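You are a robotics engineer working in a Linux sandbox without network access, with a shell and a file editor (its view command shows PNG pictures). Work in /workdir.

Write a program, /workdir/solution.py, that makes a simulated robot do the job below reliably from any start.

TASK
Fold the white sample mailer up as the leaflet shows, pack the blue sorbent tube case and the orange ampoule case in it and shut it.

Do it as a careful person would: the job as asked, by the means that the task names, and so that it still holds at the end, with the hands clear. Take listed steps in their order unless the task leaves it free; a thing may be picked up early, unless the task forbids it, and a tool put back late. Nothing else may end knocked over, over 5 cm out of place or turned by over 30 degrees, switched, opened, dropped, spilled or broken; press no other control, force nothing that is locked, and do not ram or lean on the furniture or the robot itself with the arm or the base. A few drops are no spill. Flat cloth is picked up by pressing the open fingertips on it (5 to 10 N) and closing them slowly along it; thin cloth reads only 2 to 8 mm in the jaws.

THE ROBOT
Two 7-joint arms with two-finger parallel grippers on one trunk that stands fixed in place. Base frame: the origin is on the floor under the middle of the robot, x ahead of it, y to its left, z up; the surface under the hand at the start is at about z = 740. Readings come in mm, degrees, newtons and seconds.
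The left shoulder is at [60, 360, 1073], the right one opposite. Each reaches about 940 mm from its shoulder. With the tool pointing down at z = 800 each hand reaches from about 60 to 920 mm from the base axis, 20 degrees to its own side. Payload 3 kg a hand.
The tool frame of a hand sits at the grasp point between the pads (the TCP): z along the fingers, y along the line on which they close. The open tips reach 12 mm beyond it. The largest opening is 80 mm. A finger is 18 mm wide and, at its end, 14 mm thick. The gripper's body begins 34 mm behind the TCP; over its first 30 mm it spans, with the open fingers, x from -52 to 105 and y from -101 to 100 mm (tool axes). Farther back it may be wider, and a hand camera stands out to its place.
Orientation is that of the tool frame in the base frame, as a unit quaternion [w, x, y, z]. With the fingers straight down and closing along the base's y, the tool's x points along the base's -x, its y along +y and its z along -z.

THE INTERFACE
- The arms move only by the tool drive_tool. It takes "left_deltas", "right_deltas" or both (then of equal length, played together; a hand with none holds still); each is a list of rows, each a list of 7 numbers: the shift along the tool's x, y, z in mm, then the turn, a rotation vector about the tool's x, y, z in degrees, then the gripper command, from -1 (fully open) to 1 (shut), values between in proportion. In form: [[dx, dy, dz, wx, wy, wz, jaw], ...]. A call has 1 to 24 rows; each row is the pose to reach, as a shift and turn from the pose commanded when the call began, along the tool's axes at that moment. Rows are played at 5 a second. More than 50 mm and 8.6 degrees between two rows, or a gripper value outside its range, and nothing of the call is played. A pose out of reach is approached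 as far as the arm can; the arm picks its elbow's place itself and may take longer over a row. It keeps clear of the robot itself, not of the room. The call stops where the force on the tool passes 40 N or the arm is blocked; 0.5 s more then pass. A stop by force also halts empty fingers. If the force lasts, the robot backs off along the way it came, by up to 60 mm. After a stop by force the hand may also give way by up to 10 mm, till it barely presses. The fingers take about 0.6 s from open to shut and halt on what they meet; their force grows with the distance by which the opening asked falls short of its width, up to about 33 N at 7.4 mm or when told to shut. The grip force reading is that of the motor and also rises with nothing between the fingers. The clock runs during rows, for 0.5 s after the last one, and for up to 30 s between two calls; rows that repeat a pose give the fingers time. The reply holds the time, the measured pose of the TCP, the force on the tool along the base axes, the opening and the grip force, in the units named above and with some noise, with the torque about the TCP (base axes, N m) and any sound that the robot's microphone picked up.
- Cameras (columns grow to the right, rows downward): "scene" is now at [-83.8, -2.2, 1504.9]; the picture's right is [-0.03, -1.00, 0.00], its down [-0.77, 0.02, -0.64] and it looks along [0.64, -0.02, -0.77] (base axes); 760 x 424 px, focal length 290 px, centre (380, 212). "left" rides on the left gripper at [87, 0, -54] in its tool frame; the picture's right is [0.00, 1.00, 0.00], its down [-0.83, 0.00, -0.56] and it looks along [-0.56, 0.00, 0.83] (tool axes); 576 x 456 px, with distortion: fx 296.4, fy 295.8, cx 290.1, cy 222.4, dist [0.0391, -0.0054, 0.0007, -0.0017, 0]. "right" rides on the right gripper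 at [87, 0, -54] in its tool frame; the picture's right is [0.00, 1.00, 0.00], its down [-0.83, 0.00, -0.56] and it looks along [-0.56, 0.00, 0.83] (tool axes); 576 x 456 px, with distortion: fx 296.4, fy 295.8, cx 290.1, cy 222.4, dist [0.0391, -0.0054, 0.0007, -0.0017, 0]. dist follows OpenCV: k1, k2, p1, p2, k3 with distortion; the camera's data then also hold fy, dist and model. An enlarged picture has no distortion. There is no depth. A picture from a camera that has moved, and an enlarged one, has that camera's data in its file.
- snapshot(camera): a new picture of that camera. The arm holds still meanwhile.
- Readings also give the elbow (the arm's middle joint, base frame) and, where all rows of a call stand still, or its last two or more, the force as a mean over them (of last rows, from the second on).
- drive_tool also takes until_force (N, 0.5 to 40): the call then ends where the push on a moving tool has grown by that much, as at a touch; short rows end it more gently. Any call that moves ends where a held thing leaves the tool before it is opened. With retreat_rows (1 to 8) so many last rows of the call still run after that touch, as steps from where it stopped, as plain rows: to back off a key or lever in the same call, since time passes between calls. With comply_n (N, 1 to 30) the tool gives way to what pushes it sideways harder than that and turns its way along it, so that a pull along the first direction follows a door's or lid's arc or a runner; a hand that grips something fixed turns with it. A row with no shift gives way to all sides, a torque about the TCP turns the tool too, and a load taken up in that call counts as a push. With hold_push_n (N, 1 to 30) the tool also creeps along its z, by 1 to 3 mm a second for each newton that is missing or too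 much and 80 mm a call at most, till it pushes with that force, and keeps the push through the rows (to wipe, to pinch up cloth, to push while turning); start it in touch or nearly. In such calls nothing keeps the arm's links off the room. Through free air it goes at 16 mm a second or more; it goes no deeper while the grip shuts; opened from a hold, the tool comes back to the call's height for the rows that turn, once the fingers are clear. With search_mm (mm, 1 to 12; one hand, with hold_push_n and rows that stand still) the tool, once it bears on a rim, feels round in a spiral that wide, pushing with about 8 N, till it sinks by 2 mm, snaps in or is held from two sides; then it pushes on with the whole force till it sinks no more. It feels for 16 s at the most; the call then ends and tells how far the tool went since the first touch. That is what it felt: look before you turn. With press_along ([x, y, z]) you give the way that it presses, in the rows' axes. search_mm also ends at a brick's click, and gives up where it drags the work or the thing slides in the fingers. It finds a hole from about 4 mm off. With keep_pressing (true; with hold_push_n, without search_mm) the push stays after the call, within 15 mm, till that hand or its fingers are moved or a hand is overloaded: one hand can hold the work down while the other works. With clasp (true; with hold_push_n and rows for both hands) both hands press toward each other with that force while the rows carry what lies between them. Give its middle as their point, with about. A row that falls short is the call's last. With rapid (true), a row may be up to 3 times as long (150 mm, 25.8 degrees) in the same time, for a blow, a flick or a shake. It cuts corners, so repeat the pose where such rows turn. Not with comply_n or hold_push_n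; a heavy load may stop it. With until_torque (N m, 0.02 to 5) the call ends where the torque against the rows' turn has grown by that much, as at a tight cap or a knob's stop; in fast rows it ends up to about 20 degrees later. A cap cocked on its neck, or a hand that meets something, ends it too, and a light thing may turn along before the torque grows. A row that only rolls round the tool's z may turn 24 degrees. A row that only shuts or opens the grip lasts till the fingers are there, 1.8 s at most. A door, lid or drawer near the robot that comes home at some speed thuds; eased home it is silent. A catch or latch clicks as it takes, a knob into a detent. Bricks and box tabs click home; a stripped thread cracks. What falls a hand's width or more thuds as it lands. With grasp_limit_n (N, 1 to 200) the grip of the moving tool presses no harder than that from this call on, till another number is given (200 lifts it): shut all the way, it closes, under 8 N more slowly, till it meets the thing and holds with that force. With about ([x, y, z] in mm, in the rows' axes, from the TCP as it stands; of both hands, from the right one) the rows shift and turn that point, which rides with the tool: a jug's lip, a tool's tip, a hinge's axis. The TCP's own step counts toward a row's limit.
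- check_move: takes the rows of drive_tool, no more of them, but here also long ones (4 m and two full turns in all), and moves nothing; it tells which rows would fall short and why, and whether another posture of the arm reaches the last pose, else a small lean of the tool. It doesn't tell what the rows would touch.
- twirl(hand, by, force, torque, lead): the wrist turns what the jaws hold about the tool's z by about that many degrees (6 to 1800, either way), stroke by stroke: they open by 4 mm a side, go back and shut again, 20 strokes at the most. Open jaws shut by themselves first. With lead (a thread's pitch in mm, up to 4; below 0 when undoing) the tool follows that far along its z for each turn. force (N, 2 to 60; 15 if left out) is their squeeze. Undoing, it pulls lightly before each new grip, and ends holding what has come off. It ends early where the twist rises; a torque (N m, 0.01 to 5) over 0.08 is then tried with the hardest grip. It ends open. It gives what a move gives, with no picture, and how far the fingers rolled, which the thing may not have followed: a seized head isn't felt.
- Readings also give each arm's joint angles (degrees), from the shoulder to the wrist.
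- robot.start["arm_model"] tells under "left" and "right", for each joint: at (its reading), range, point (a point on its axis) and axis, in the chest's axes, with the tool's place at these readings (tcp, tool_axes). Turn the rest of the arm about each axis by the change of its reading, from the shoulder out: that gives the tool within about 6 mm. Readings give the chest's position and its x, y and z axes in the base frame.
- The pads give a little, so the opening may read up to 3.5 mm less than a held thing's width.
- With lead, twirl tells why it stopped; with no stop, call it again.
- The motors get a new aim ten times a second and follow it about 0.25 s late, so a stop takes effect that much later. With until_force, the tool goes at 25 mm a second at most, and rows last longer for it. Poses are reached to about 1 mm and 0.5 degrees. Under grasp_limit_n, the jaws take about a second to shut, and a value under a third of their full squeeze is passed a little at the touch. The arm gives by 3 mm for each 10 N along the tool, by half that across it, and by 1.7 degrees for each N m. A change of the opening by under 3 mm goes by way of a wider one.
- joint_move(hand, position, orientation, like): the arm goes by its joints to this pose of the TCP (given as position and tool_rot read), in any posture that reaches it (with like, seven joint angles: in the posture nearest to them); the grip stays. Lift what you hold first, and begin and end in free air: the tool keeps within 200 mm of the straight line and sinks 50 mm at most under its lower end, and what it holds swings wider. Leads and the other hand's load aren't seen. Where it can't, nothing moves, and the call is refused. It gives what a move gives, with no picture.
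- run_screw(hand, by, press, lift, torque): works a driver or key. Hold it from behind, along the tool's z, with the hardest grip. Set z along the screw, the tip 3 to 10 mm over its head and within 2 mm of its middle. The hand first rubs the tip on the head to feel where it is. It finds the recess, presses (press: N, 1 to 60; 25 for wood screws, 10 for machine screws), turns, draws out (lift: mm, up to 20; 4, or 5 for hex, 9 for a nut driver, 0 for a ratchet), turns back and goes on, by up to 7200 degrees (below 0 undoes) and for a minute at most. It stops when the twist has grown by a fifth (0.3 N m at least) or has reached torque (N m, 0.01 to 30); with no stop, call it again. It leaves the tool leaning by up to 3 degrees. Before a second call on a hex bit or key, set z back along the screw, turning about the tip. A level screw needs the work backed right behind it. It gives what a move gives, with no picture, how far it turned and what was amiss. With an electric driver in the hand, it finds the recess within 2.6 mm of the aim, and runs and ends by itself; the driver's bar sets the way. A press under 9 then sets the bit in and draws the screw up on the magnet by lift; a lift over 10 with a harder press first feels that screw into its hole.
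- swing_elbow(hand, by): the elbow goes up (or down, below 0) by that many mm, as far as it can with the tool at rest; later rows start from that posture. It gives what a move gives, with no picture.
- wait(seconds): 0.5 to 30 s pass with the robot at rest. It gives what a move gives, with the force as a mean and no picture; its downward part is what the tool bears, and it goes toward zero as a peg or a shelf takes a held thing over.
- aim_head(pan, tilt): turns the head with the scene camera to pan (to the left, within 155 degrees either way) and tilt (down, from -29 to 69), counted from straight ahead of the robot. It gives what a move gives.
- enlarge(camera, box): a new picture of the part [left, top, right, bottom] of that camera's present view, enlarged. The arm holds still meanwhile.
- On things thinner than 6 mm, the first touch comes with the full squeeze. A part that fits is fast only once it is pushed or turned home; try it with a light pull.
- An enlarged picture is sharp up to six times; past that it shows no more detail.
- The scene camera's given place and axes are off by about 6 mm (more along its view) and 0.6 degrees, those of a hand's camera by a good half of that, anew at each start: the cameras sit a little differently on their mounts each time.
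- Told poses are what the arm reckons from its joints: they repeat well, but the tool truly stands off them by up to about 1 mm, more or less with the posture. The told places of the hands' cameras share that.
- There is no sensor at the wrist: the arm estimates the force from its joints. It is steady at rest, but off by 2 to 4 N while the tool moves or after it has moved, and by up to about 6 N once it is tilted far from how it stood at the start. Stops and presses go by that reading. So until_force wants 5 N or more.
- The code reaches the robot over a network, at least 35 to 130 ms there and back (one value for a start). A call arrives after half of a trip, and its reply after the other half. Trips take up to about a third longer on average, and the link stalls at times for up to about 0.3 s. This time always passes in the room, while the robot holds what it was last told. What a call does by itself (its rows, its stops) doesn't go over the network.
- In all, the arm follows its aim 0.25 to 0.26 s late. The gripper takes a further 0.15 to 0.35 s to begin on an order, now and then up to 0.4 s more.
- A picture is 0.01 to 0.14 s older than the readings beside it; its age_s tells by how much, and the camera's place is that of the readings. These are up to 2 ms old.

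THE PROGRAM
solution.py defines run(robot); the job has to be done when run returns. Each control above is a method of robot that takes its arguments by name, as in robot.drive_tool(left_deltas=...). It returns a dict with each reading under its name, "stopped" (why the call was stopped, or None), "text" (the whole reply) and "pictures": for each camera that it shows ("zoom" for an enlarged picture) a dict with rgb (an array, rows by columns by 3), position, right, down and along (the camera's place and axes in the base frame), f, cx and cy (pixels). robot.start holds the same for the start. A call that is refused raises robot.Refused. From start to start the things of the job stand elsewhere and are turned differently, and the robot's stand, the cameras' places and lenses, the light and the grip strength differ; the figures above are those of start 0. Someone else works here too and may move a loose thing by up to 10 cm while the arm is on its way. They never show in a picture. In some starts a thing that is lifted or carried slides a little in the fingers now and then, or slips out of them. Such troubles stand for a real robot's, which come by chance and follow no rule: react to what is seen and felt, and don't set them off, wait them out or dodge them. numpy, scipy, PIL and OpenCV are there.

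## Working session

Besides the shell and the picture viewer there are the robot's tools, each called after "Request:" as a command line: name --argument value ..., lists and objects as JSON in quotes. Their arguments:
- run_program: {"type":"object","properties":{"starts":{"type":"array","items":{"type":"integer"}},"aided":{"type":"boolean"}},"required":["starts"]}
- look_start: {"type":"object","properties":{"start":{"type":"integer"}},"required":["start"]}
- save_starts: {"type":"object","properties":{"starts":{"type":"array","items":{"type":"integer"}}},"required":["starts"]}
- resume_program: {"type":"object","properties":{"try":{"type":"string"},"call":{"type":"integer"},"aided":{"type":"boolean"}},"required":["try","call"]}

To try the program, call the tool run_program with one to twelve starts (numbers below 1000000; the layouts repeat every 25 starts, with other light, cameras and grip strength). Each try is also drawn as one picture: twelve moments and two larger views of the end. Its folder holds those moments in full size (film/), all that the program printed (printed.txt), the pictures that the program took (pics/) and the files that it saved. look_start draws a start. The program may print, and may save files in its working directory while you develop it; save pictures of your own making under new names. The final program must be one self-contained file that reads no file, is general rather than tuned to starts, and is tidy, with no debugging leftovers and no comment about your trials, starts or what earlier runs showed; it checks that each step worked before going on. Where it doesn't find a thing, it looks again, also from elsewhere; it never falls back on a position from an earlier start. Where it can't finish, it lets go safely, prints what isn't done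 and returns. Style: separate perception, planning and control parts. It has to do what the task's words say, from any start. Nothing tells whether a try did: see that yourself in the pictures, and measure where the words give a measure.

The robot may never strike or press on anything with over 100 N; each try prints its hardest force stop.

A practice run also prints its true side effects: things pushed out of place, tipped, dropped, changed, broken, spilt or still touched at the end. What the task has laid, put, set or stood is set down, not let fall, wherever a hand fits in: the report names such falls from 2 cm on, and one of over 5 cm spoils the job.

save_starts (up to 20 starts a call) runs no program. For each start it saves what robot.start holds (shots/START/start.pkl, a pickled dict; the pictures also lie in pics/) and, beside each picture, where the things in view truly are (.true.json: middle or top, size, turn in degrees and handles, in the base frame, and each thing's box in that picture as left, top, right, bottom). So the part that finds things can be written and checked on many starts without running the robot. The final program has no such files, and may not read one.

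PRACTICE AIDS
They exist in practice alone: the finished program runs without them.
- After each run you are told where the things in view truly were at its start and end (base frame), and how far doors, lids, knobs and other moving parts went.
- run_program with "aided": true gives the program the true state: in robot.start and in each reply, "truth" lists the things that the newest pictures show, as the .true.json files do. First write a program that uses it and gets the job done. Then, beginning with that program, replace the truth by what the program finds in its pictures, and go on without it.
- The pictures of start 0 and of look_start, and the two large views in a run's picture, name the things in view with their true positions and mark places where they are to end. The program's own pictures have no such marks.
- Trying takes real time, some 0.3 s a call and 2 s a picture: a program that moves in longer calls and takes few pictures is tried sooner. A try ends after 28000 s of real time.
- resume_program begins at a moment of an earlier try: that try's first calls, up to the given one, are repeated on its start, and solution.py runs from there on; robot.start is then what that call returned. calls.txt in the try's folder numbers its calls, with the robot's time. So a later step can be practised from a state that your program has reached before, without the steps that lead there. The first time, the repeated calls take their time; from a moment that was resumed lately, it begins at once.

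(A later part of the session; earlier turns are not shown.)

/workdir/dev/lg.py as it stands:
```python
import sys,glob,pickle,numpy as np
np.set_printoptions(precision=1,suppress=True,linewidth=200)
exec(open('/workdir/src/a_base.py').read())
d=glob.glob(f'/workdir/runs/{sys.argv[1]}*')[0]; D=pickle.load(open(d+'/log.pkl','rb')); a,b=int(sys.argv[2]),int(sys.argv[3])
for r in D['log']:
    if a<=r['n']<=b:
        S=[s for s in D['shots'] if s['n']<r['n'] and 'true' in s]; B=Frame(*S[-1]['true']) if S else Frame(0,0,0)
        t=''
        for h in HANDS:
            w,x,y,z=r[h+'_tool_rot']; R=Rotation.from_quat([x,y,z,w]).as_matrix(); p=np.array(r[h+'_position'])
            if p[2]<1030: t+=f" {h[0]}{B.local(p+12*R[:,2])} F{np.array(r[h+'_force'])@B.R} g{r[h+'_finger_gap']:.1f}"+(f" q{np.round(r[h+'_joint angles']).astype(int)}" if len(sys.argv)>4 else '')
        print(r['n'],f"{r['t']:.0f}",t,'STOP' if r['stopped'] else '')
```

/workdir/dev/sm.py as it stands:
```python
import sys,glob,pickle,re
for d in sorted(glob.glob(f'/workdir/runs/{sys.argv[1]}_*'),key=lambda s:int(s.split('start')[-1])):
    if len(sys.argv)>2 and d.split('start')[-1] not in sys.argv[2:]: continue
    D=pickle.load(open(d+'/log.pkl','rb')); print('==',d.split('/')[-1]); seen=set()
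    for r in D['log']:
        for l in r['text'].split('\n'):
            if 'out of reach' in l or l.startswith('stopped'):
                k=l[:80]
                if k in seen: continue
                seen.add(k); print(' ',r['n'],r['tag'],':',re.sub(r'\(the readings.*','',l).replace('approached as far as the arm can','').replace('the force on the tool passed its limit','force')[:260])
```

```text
truly, at the end (base frame, mm): white sample mailer middle [604.0, -206.0, 741.0], turned -91.0 degrees; blue sorbent tube case middle [609.0, -207.0, 751.0], turned -91.0 degrees; orange ampoule case middle [609.0, -208.0, 767.0], turned -91.0 degrees; white sample mailer right wall top middle [602.0, -296.0, 801.0], turned to 86.7 degrees (shut 90.0, open 0.0); white sample mailer right front ear middle [571.0, -296.0, 771.0], turned to 89.4 degrees (shut 90.0, open 0.0); white sample mailer right outer wall middle [602.0, -300.0, 771.0], turned to 89.5 degrees (shut 90.0, open 0.0); white sample mailer right inner wall middle [602.0, -293.0, 772.0], turned to 92.6 degrees (shut 90.0, open 0.0); white sample mailer right lid wing middle [605.0, -285.0, 777.0], turned to 98.0 degrees (shut 90.0, open 0.0); white sample mailer front wall middle [549.0, -205.0, 771.0], turned to 87.6 degrees (shut 90.0, open 0.0); white sample mailer tuck flap middle [553.0, -205.0, 770.0], turned to 86.6 degrees (shut 90.0, open 0.0); white sample mailer lid middle [606.0, -206.0, 798.0], turned to 92.7 degrees (shut 90.0, open 0.0); white sample mailer back wall middle [658.0, -207.0, 771.0], turned to 89.5 degrees (shut 90.0, open 0.0)
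truly, parts that move: white sample mailer back wall turns from 90 (shut) to 0 (open) degrees: -0 at the start, -0 to 148.9 on the way, 89.5 at the end; white sample mailer right back ear turns from 90 (shut) to 0 (open) degrees: 0 at the start, -31.2 to 140.3 on the way, 89.5 at the end; white sample mailer right lid wing turns from 90 (shut) to 0 (open) degrees: 0 at the start, -0.3 to 172 on the way, 98 at the end; white sample mailer lid turns from 90 (shut) to 0 (open) degrees: -0 at the start, -104.8 to 92.7 on the way, 92.7 at the end; white sample mailer right outer wall turns from 90 (shut) to 0 (open) degrees: -0 at the start, -0.2 to 90.4 on the way, 89.5 at the end; white sample mailer tuck flap turns from 90 (shut) to 0 (open) degrees: -0 at the start, -0 to 108.8 on the way, 86.6 at the end; white sample mailer right wall top turns from 90 (shut) to 0 (open) degrees: 0 at the start, -0.5 to 88.8 on the way, 86.7 at the end; white sample mailer left lid wing turns from 90 (shut) to 0 (open) degrees: 0 at the start, -0.4 to 172 on the way, 97.7 at the end
[430] t=902 lid ok  F16 B=90 L=93 T=87 rt=87 ri=93
real 1534

start 72: the program ran to its end; ended at 905 s after 431 calls; force stops 0; side effects: none; picture: runs/054_start72/film.png
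truly, at the start (base frame, mm): white sample mailer middle [621.0, -141.0, 741.0], turned -175.0 degrees; blue sorbent tube case middle [659.0, 68.0, 752.0], turned 173.0 degrees; white sample mailer inside top [622.0, -145.0, 743.0], turned -175.0 degrees; orange ampoule case middle [669.0, 151.0, 752.0], turned 173.0 degrees; white sample mailer right lid wing middle [533.0, -315.0, 741.0], turned to 0.0 degrees (shut 90.0, open 0.0); white sample mailer right back ear middle [515.0, -233.0, 741.0], turned to 0.0 degrees (shut 90.0, open 0.0); white sample mailer right wall top middle [466.0, -155.0, 741.0], turned to 0.0 degrees (shut 90.0, open 0.0); white sample mailer right inner wall middle [434.0, -158.0, 741.0], turned to 0.0 degrees (shut 90.0, open 0.0); white sample mailer right outer wall middle [499.0, -152.0, 741.0], turned to -0.0 degrees (shut 90.0, open 0.0); white sample mailer lid middle [636.0, -306.0, 741.0], turned to -0.0 degrees (shut 90.0, open 0.0); white sample mailer back wall middle [629.0, -224.0, 741.0], turned to -0.0 degrees (shut 90.0, open 0.0); white sample mailer tuck flap middle [643.0, -384.0, 741.0], turned to -0.0 degrees (shut 90.0, open 0.0); white sample mailer right front ear middle [501.0, -69.0, 741.0], turned to -0.0 degrees (shut 90.0, open 0.0); grey post tray middle [664.0, 109.0, 744.0], turned 173.0 degrees; white sample mailer left lid wing middle [739.0, -297.0, 741.0], turned to 0.0 degrees (shut 90.0, open 0.0); white sample mailer front wall middle [614.0, -58.0, 741.0], turned to 0.0 degrees (shut 90.0, open 0.0)
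truly, at the end (base frame, mm): white sample mailer middle [560.0, -142.0, 741.0], turned -90.0 degrees; blue sorbent tube case middle [564.0, -140.0, 751.0], turned -90.0 degrees; white sample mailer inside top [564.0, -142.0, 743.0], turned -90.0 degrees; orange ampoule case middle [565.0, -141.0, 767.0], turned 91.0 degrees; white sample mailer right wall top middle [560.0, -233.0, 801.0], turned to 87.2 degrees (shut 90.0, open 0.0); white sample mailer right front ear middle [528.0, -233.0, 771.0], turned to 89.4 degrees (shut 90.0, open 0.0); white sample mailer right outer wall middle [560.0, -236.0, 771.0], turned to 89.5 degrees (shut 90.0, open 0.0); white sample mailer right inner wall middle [560.0, -229.0, 772.0], turned to 92.1 degrees (shut 90.0, open 0.0); white sample mailer right lid wing middle [565.0, -221.0, 777.0], turned to 98.0 degrees (shut 90.0, open 0.0); white sample mailer right back ear middle [592.0, -233.0, 771.0], turned to 89.4 degrees (shut 90.0, open 0.0); white sample mailer lid middle [565.0, -142.0, 799.0], turned to 95.7 degrees (shut 90.0, open 0.0); grey post tray middle [664.0, 109.0, 744.0], turned 173.0 degrees; white sample mailer front wall middle [504.0, -143.0, 771.0], turned to 87.6 degrees (shut 90.0, open 0.0); white sample mailer tuck flap middle [511.0, -143.0, 771.0], turned to 83.2 degrees (shut 90.0, open 0.0)
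truly, parts that move: white sample mailer right lid wing turns from 90 (shut) to 0 (open) degrees: 0 at the start, -0.3 to 172 on the way, 98 at the end; white sample mailer right back ear turns from 90 (shut) to 0 (open) degrees: 0 at the start, -31.8 to 145.5 on the way, 89.4 at the end; white sample mailer right wall top turns from 90 (shut) to 0 (open) degrees: 0 at the start, -0.6 to 90.5 on the way, 87.2 at the end; white sample mailer right inner wall turns from 90 (shut) to 0 (open) degrees: 0 at the start, 0 to 108.2 on the way, 92.1 at the end; white sample mailer right outer wall turns from 90 (shut) to 0 (open) degrees: -0 at the start, -0.1 to 90.4 on the way, 89.5 at the end; white sample mailer lid turns from 90 (shut) to 0 (open) degrees: -0 at the start, -104.8 to 95.7 on the way, 95.7 at the end; white sample mailer back wall turns from 90 (shut) to 0 (open) degrees: -0 at the start, -0 to 149 on the way, 86.2 at the end; white sample mailer tuck flap turns from 90 (shut) to 0 (open) degrees: -0 at the start, -0 to 108.6 on the way, 83.2 at the end
[431] t=904 lid ok  F18 L=96 T=83 rt=87 ri=92
real 1540
```

```bash
cd /workdir && grep -n "case\|below\|> " runs/054_start66/notes.txt | tail -32 | cut -c1-170; python3 dev/lg.py 054_start66 392 410 | cut -c1-110; grep -n "case\|below" runs/054_start59/notes.txt | tail -14 | cut -c1-150
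```

```text
4:[20] case blue [686.5  89.7  96.8] err [ 1.1 -1.7] -0.2
5:[21] case orange [603.3  79.9  96.7] err [ 1.  -0.8] -0.3
29:[179] > right hand out of reach, approached as far as the arm can: row 3 (row 3: joint 5, 6 at its end (1 is at the sh
36:[210] > heard: click, click
43:[249] > heard: click, click
66:[339] case blue [686.5  89.8  96.8] err [ 1.1 -1.7] -0.2
67:[340] case orange [603.4  79.9  96.7] err [ 1.  -0.8] -0.3
71:[353] case blue [686.5  89.8  96.6] err [ 1.  -1.6] -0.4
72:[354] case orange [603.3  79.9  96.7] err [ 1.  -0.8] -0.3
73:[356] below blue [660.8  96.3  94.3] err [1.  2.7] -0.7
74:[358] below blue [660.1  95.8  94.9] err [1.4 2. ] -0.1
75:[360] > stopped in row 2 (left hand): the force on the tool changed by as much as was asked; the commanded pose now li
76:[363] t=773 blue case no  F3 lt=87 li=92
78:[367] case blue [657.1  96.4  95.2] err [ 0.5 -0.9] 0.2
79:[368] case orange [602.6  79.8  96.7] err [ 1.  -1.5] -0.3
81:[378] case blue [684.3  98.2  95. ] err [ 0.7 -1.8] 0.0
82:[379] case orange [602.7  79.8  96.7] err [ 1.  -1.4] -0.3
83:[381] below blue [687.2  98.2  94.7] err [1.  1.2] -0.3
85:[393] t=816 blue case ok  F9 rt=87 ri=92
87:[397] case orange [602.6  79.9  96.7] err [ 0.9 -1.5] -0.3
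88:[399] below orange [605.6  80.2  96.6] err [1.  1.5] -0.4
89:[405] > stopped in row 9 (left hand): the held thing left the tool; the commanded pose is now the measured one
90:[408] t=840 orange case no  F2 lt=87 li=92
92:[411] t=840 orange case ok  F0 rt=87 ri=92
392 816  
398 821  l[-219.5   23.8   79.1] F[0.9 0.5 1. ] g79.6 
400 823  l[-219.8   25.6   34.5] F[-0.1 -1.4  0.8] g63.4 
401 824  l[-219.4   25.4    9. ] F[-0.5 -0.4  1.5] g63.4 
402 826  l[-219.5   25.4    9.1] F[-0.7 -0.2  1.5] g43.2 
403 828  l[-219.3   25.3   38.7] F[-0.1  0.7 -1.1] g43.2 
404 829  l[-200.5    2.6   53.6] F[ 0.1 -0.2 -0.4] g43.2 
405 832  l[-1.1  2.2 88.5] F[-0.3 -1.1  0.1] g0.0 STOP
406 834  l[-1.1  2.2 88.6] F[-0.1 -0.9  0.1] g29.9 
407 836  l[ -1.1  -0.8 118.3] F[ 0.1 -0.8  0. ] g29.9 
408 840  
78:[370] case orange [560.6  93.1 107.2] err [ 2.7 -1.2] 0.2
82:[383] case blue [640.7 117.9 107.2] err [ 1.6 -1.9] 0.2
83:[384] case orange [560.6  93.  107.2] err [ 2.7 -1.2] 0.2
84:[386] below blue [642.2 120.2 107. ] err [-0.2  0.3] 0.0
86:[391] t=814 blue case no  F4 lt=86 li=93
88:[395] case blue [611.3 109.3 105. ] err [ 2.4 -1.4] 0.0
89:[396] case orange [560.9  93.1 107.2] err [ 1.8 -0.7] 0.2
91:[406] case blue [640.1 116.8 104.9] err [ 1.9 -1.4] -0.1
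92:[407] case orange [560.8  93.1 107.3] err [ 1.5 -1.7] 0.3
93:[409] below blue [641.8 119.3 104.7] err [-0.1  0.8] -0.3
95:[421] t=855 blue case ok  F8 
97:[425] case orange [560.8  93.1 107.2] err [ 1.5 -1.8] 0.2
98:[427] below orange [562.   95.9 107. ] err [-0.9  0.3] -0.0
100:[439] t=880 orange case ok  F3 
```

```bash
cd /workdir && grep -v "glance\|change\|mailer moved" runs/054_start61/notes.txt | cut -c1-170; python3 dev/sm.py 054 56 83 59 62 64 67 69 70 71 72 | cut -c1-200; grep -h -B3 -A2 "not where\|right side wall no" runs/054_start56/notes.txt
```

```text
[19] cal moved [ 18.7 -13.4  -0.5] err [ 0.3 -0.3  0.2] agree [0.38, 0.01]
[22] case blue [602.3  16.7 137. ] err [-0.4 -2.1] -0.0
[23] case orange [544.9 -44.5 136.9] err [ 0.2 -1.8] -0.1
[23] shift right [ 608. -310. -167.] [ 580. -300. -180.]
[30] > right hand out of reach, approached as far as the arm can: row 5 (row 5: joint 6 at its end (1 is at the shoul
[46] > left hand out of reach, approached as far as the arm can: row 17 (row 17: the arm would meet the other arm; sh
[54] t=96 front wall no BAD F28 F=0
[62] > left hand out of reach, approached as far as the arm can: row 17 (row 17: the arm would meet the other arm; sh
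[65] > left hand out of reach, approached as far as the arm can: row 5 (row 5: the arm would meet the other arm; shor
[66] > left hand out of reach, approached as far as the arm can: row 1 (row 1: the arm would meet the other arm; shor
[67] > left hand out of reach, approached as far as the arm can: row 2 (row 2: the arm would meet the other arm; shor
[68] > left hand out of reach, approached as far as the arm can: row 1 (row 1: the arm would meet the other arm; shor
[69] > left hand out of reach, approached as far as the arm can: row 1 (row 1: the arm would meet the other arm; shor
[70] > left hand out of reach, approached as far as the arm can: row 2 (row 2: the arm would meet the other arm; shor
[71] > left hand out of reach, approached as far as the arm can: row 1 (row 1: the arm would meet the other arm; shor
[72] > left hand out of reach, approached as far as the arm can: row 1 (row 1: the arm would meet the other arm; shor
[73] > left hand out of reach, approached as far as the arm can: row 1 (row 1: the arm would meet the other arm; shor
[74] > left hand out of reach, approached as far as the arm can: row 1 (row 1: the arm would meet the other arm; shor
[76] > left hand out of reach, approached as far as the arm can: row 4 (row 4: the arm would meet the other arm; shor
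[83] t=141 front wall no BAD F27 F=0
[91] > left hand out of reach, approached as far as the arm can: row 17 (row 17: the arm would meet the other arm; sh
[92] > left hand out of reach, approached as far as the arm can: row 1 (row 1: the arm would meet the other arm; shor
[100] t=172 front wall no BAD F28 F=0
[115] > left hand out of reach, approached as far as the arm can: row 17 (row 17: the arm would meet the other arm; sh
[131] t=236 front wall ok  F29 F=83
[133] shift right [ 588. -308. -178.] [ 620. -200. -170.]
[176] t=349 back wall ok  F21 B=90 rbe=-19
[178] shift right [ 620. -201. -170.] [ 512. -446. -104.]
[192] shift right [ 512. -446. -104.] [ 500. -340.  -80.]
[247] t=509 left ears ok  F10 B=78 rbe=-19 lfe=88
[289] t=602 right ears ok  F5 B=79 rfe=86 rbe=83
[315] > heard: click, click
[326] t=668 right side wall ok  F24 F=88 B=86 ro=90 rt=90 ri=89
[346] > left hand out of reach, approached as far as the arm can: row 5 (row 5: joint 6 at its end (1 is at the should
[347] > left hand out of reach, approached as far as the arm can: row 1 (row 1: joint 5, 6 at its end (1 is at the sho
[352] > left hand out of reach, approached as far as the arm can: row 2 (row 2: joint 5, 6 at its end (1 is at the sho
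[354] > left hand out of reach, approached as far as the arm can: row 1 (row 1: joint 5, 6 at its end (1 is at the sho
[355] > left hand out of reach, approached as far as the arm can: row 1 (row 1: joint 5, 6 at its end (1 is at the sho
[356] > left hand out of reach, approached as far as the arm can: row 1 (row 1: joint 5, 6 at its end (1 is at the sho
[358] t=734 left side wall no BAD F9 F=88 B=86 lbe=81 lo=0
[359] match 16 [0.65, 0.29]
[360] match 130 [0.67, 0.26]
[361] match 16 [0.64, 0.28]
[362] match 260 [0.69, 0.25]
[363] match 16 [0.64, 0.28]
[363] t=734 left side wall no  F0 F=88 B=89
[364] match 16 [0.65, 0.29]
[365] match 130 [0.67, 0.26]
[366] match 16 [0.65, 0.28]
[367] match 260 [0.68, 0.25]
[368] match 16 [0.65, 0.28]
[368] t=734 left side wall no  F0 F=88 B=89
[369] match 16 [0.64, 0.29]
[370] match 130 [0.67, 0.26]
[371] match 16 [0.65, 0.28]
[372] match 260 [0.69, 0.25]
[373] match 16 [0.65, 0.28]
[373] t=734 left side wall no  F0 F=88 B=89
== 054_start56
== 054_start59
  47 front wall : stopped in row 10 (right hand): force at 40 N 
  208 right ears : right hand out of reach, : row 3 (row 3: joint 5, 6 at its end (1 is at the shoulder); short by 9.0 mm and 1.0 degrees)
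  209 right ears : right hand out of reach, : row 1 (row 1: joint 5, 6 at its end (1 is at the shoulder); short by 42.0 mm and 7.0 degrees)
  388 blue case : stopped in row 2 (left hand): the force on the tool changed by as much as was asked; the commanded pose now lies on the row's line, as far along as the tool got
== 054_start62
  232 right side wall : stopped in row 4 (right hand): the held thing left the tool; the commanded pose is now the measured one
== 054_start64
  193 right ears : right hand out of reach, : row 4 (row 4: joint 5, 6 at its end (1 is at the shoulder); short by 36.0 mm and 7.0 degrees)
  401 lid : stopped in row 11 (left hand): force at 40 N 
== 054_start67
== 054_start69
== 054_start70
  204 right ears : right hand out of reach, : row 4 (row 4: joint 5, 6 at its end (1 is at the shoulder); short by 36.0 mm and 7.0 degrees)
== 054_start71
== 054_start72
  196 right ears : right hand out of reach, : row 3 (row 3: joint 5, 6 at its end (1 is at the shoulder); short by 9.0 mm and 1.0 degrees)
  197 right ears : right hand out of reach, : row 1 (row 1: joint 5, 6 at its end (1 is at the shoulder); short by 40.0 mm and 7.0 degrees)
== 054_start83
  241 right side wall : stopped in row 2 (right hand): the held thing left the tool; the commanded pose is now the measured one
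  286 left side wall : stopped in row 4 (left hand): the held thing left the tool; the commanded pose is now the measured one
[218] t=475 right ears ok  F6 rfe=88 rbe=82
[219] mailer moved [-0.1 -0.1  0. ] err [-0.5  1.1 -0.2] agree [0.81, 0.0]
[222] glance moved [0. 0. 0.] err [-0.4  0.9 -0.3] agree [0, 0]
[225] t=489 right side wall no  F3 F=84 rbe=82 B=79 lbe=86
[226] mailer moved [ 0.1  0.1 -0. ] err [-0.4  1.2 -0.2] agree [0.82, 0.0]
[229] glance moved [0. 0. 0.] err [-0.3  1.  -0.3] agree [0, 0]
```

```bash
cd /workdir && ls && wc -l src/* && cat mk.sh && cat src/a_base.py src/b_model.py
```

```text
dev
last.sh
mk.sh
mont.py
ov.png
pics
runs
shots
show.py
solution.py
src
src_051
src_mech0
src_old1
src_v2
start0
tops.png
v.png
v2.png
vis.py
  127 src/a_base.py
  103 src/b_eyes.py
   68 src/b_model.py
  199 src/b_see.py
   52 src/b_table.py
  170 src/c_hands.py
  470 src/d_moves.py
  165 src/e_plan.py
   33 src/f_steps.py
  109 src/g_job.py
   12 src/h_run.py
    6 src/x_dev.py
   32 src/x_e1.py
   17 src/x_e2.py
   15 src/x_e3.py
   66 src/x_lib.py
   11 src/x_res.py
   12 src/x_tmp.py
 1667 total
#!/bin/bash
cd /workdir/src; cat a_base.py b_model.py b_see.py b_table.py b_eyes.py c_hands.py d_moves.py e_plan.py f_steps.py g_job.py ${2-x_lib.py} ${1:-x_dev.py} > ../solution.py; python3 -c "import ast;ast.parse(open('/workdir/solution.py').read())"
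import re
from contextlib import suppress
from functools import cached_property
from itertools import permutations

import numpy as np
import cv2
from scipy import ndimage
from scipy.optimize import least_squares
from scipy.spatial.transform import Rotation

HANDS = ('left', 'right')
SIDE = {'left': -1, 'right': 1}
X, Y, Z = np.eye(3)
DOWN = np.diag([-1.0, 1.0, -1.0])
TABLE, TRAY = 740.0, 744.0
CASES, CASE_HEIGHT = {'blue': (112.0, 46.0), 'orange': (90.0, 44.0)}, 16.0
SHOULDER = {'left': np.array([60.0, 360.0, 1073.0]), 'right': np.array([60.0, -360.0, 1073.0])}
HAND_LENGTH = 207.0
TIP = 8.9


class Trouble(Exception):
    """A step could not be done."""


class OutOfReach(Trouble):
    """An arm could not follow its way."""


def vec(*parts):
    return np.array(parts, float)


def sind(angle):
    return np.sin(np.radians(angle))


def cosd(angle):
    return np.cos(np.radians(angle))


def wrap(angle, middle=0.0):
    return (angle - middle + 180.0) % 360.0 - 180.0 + middle


def turn(axis, angle):
    return cv2.Rodrigues(np.asarray(axis, float) * np.radians(angle))[0]


def unit(vectors):
    return vectors / np.linalg.norm(vectors, axis=-1, keepdims=True)


def other(hand):
    return 'left' if hand == 'right' else 'right'


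def attitude(heading, lean=0.0, roll=0.0):
    """Fingers down, camera toward `heading`; lean tips the wrist toward the camera, roll toward +y."""
    return turn(Z, heading - 180.0) @ DOWN @ turn(Y, -lean) @ turn(X, roll)


def sided(hand, heading, lean=0.0, roll=0.0):
    """An attitude given for the right hand, mirrored for the left."""
    return attitude(heading, lean, roll) if hand == 'right' else attitude(180 - heading, lean, -roll)


class Frame:
    """A frame that lies on the table: origin (x, y, z), turned by yaw."""

    def __init__(self, x, y, yaw, z=TABLE):
        self.o, self.yaw, self.R = vec(x, y, z), float(yaw), turn(Z, yaw)

    def world(self, p):
        return self.o + np.asarray(p, float) @ self.R.T

    def local(self, p):
        return (np.asarray(p, float) - self.o) @ self.R

    def moved(self, u=0.0, v=0.0, z=0.0, yaw=0.0):
        o = self.world((u, v, z))
        return Frame(o[0], o[1], self.yaw + yaw, o[2])

    def toward(self, goal, part):
        o = self.o + (goal.o - self.o) * part
        return Frame(o[0], o[1], self.yaw + wrap(goal.yaw - self.yaw) * part, o[2])

    def place(self):
        return vec(*self.o[:2], self.yaw)

    def pose(self, point, R, gap, spot=(0.0, 0.0, 12.0)):
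        """The pose that brings `spot` of the tool to `point`, with attitude R in this frame."""
        R = self.R @ R
        return Pose(self.world(point) - R @ np.asarray(spot, float), R, gap)


class Pose:
    """Where a hand is: TCP, orientation and finger gap."""

    def __init__(self, p, R, gap):
        self.p, self.R, self.gap = np.asarray(p, float), R, float(gap)

    def shifted(self, by):
        return Pose(self.p + by, self.R, self.gap)

    def raised_to(self, height):
        return self.shifted(Z * max(0.0, height - self.p[2]))

    def backed(self, distance):
        return self.shifted(-distance * self.R[:, 2])

    def swung(self, pivot, axis, angle):
        R = turn(axis, angle)
        return Pose(pivot + R @ (self.p - pivot), R @ self.R, self.gap)

    def opened(self, gap):
        return Pose(self.p, self.R, gap)

    def points(self):
        """Corners of the fingers, the gripper's body, its camera and the wrist."""
        half = self.gap / 2
        corners = [(9, half, 12), (9, half + 14, 12), (10, half + 26, -20), (20, 0, -34), (20, 50, -34), (20, 102, -34),
                   (20, 102, -145), (35, 35, -160)]
        points = [(x * i, y * k, z) for x, y, z in corners for i in (-1, 1) for k in (-1, 1)]
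        points += [(x, y, z) for x, z in ((-52, -44), (-52, -83), (112, -49), (112, -82)) for y in (-16, 16)]
        return self.p + np.array(points) @ self.R.T


# ---------------------------------------------------------------- the mailer
# Its frame: origin under the middle of the floor panel, u along the front wall, v toward the lid.

CARD = 2.8


def oblong(u0, u1, v0, v1):
    return [(u0, v0), (u1, v0), (u1, v1), (u0, v1)]


def cut_pattern():
    """For each panel: the panel it hangs on, a point of its crease, the way it points and its outline."""
    ear = [(90, 110.5), (115, 109), (139.5, 95), (139.5, 61), (135.5, 57), (90, 57)]
    wing = [(82.3, 115), (100, 122), (118, 137), (132, 159), (132, 193), (82.3, 210)]
    inner = [(159.2, -51.7), (216, -48.5), (216, 48.5), (159.2, 51.7)]
    tuck = [(77.5, 217.7), (77.5, 250), (71, 263), (56, 269.5)]
    panels = {'floor': (None, (0, 0), (1, 0), oblong(-93.2, 93.2, -54, 54)),
              'front': ('floor', (0, -54), (0, -1), oblong(-90, 90, -112.5, -54)),
              'back': ('floor', (0, 54), (0, 1), oblong(-90, 90, 54, 113)),
              'lid': ('back', (0, 113), (0, 1), oblong(-82.3, 82.3, 113, 217.7)),
              'tuck': ('lid', (0, 217.7), (0, 1), tuck + [(-u, v) for u, v in tuck[::-1]])}
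    for hand, side in SIDE.items():
        for name, parent, u, outline, way in (
                ('front ear', 'front', 90, ear, -1), ('back ear', 'back', 90, ear, 1), ('wing', 'lid', 82.3, wing, 1),
                ('outer', 'floor', 93.2, oblong(93.2, 152.3, -55.5, 55.5), 1),
                ('top', f'{hand} outer', 152.3, oblong(152.3, 159.2, -51.7, 51.7), 1),
                ('inner', f'{hand} top', 159.2, inner, 1)):
            panels[f'{hand} {name}'] = (parent, (side * u, 0), (side, 0), np.array(outline) * (side, way))
    return panels


PANELS = cut_pattern()


def level(colour):
    """The height at which a case lies in the box: each is laid on the one before."""
    return CARD + CASE_HEIGHT * list(CASES).index(colour)


class Shape:
    """The mailer with some of its creases bent; angles in degrees, by the panels' names."""

    def __init__(self, angles=None):
        self.angles = dict(angles or {})
        self.corners, self.normal, placed, rims = {}, {}, {None: (np.eye(3), np.zeros(3))}, []
        for name, (parent, crease, way, outline) in PANELS.items():
            (R, t), crease = placed[parent], vec(*crease, CARD / 2)
            bend = turn(np.cross(vec(*way, 0), Z), self.angles.get(name, 0.0))
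            R, t = placed[name] = R @ bend, t + R @ (crease - bend @ crease)
            flat = np.c_[outline, np.full(len(outline), CARD / 2)]
            self.corners[name], self.normal[name] = flat @ R.T + t, R[:, 2]
            for a, b in zip(flat, np.roll(flat, -1, 0)):
                count, along = int(np.linalg.norm(b - a) / 5.0) + 1, unit(b - a)
                outward = np.cross(along, Z) * np.sign(np.cross(along, Z) @ (a - flat.mean(0)))
                rims += [(R @ (a + (b - a) * (k + 0.5) / count) + t, R @ outward, R[:, 2]) for k in range(count)]
        self.rim, self.rim_outward, self.rim_normal = np.array(rims).transpose(1, 0, 2)

    def bent(self, angles):
        return Shape({**self.angles, **angles})

    @cached_property
    def steady(self):
        """Which points of the rim keep their place when the springy creases give a little."""
        locked = ('outer', 'top', 'inner', 'front')
        sprung = self.bent({name: angle + 6 for name, angle in self.angles.items() if not name.endswith(locked)})
        return np.linalg.norm(sprung.rim - self.rim, axis=1) < 1.0
```

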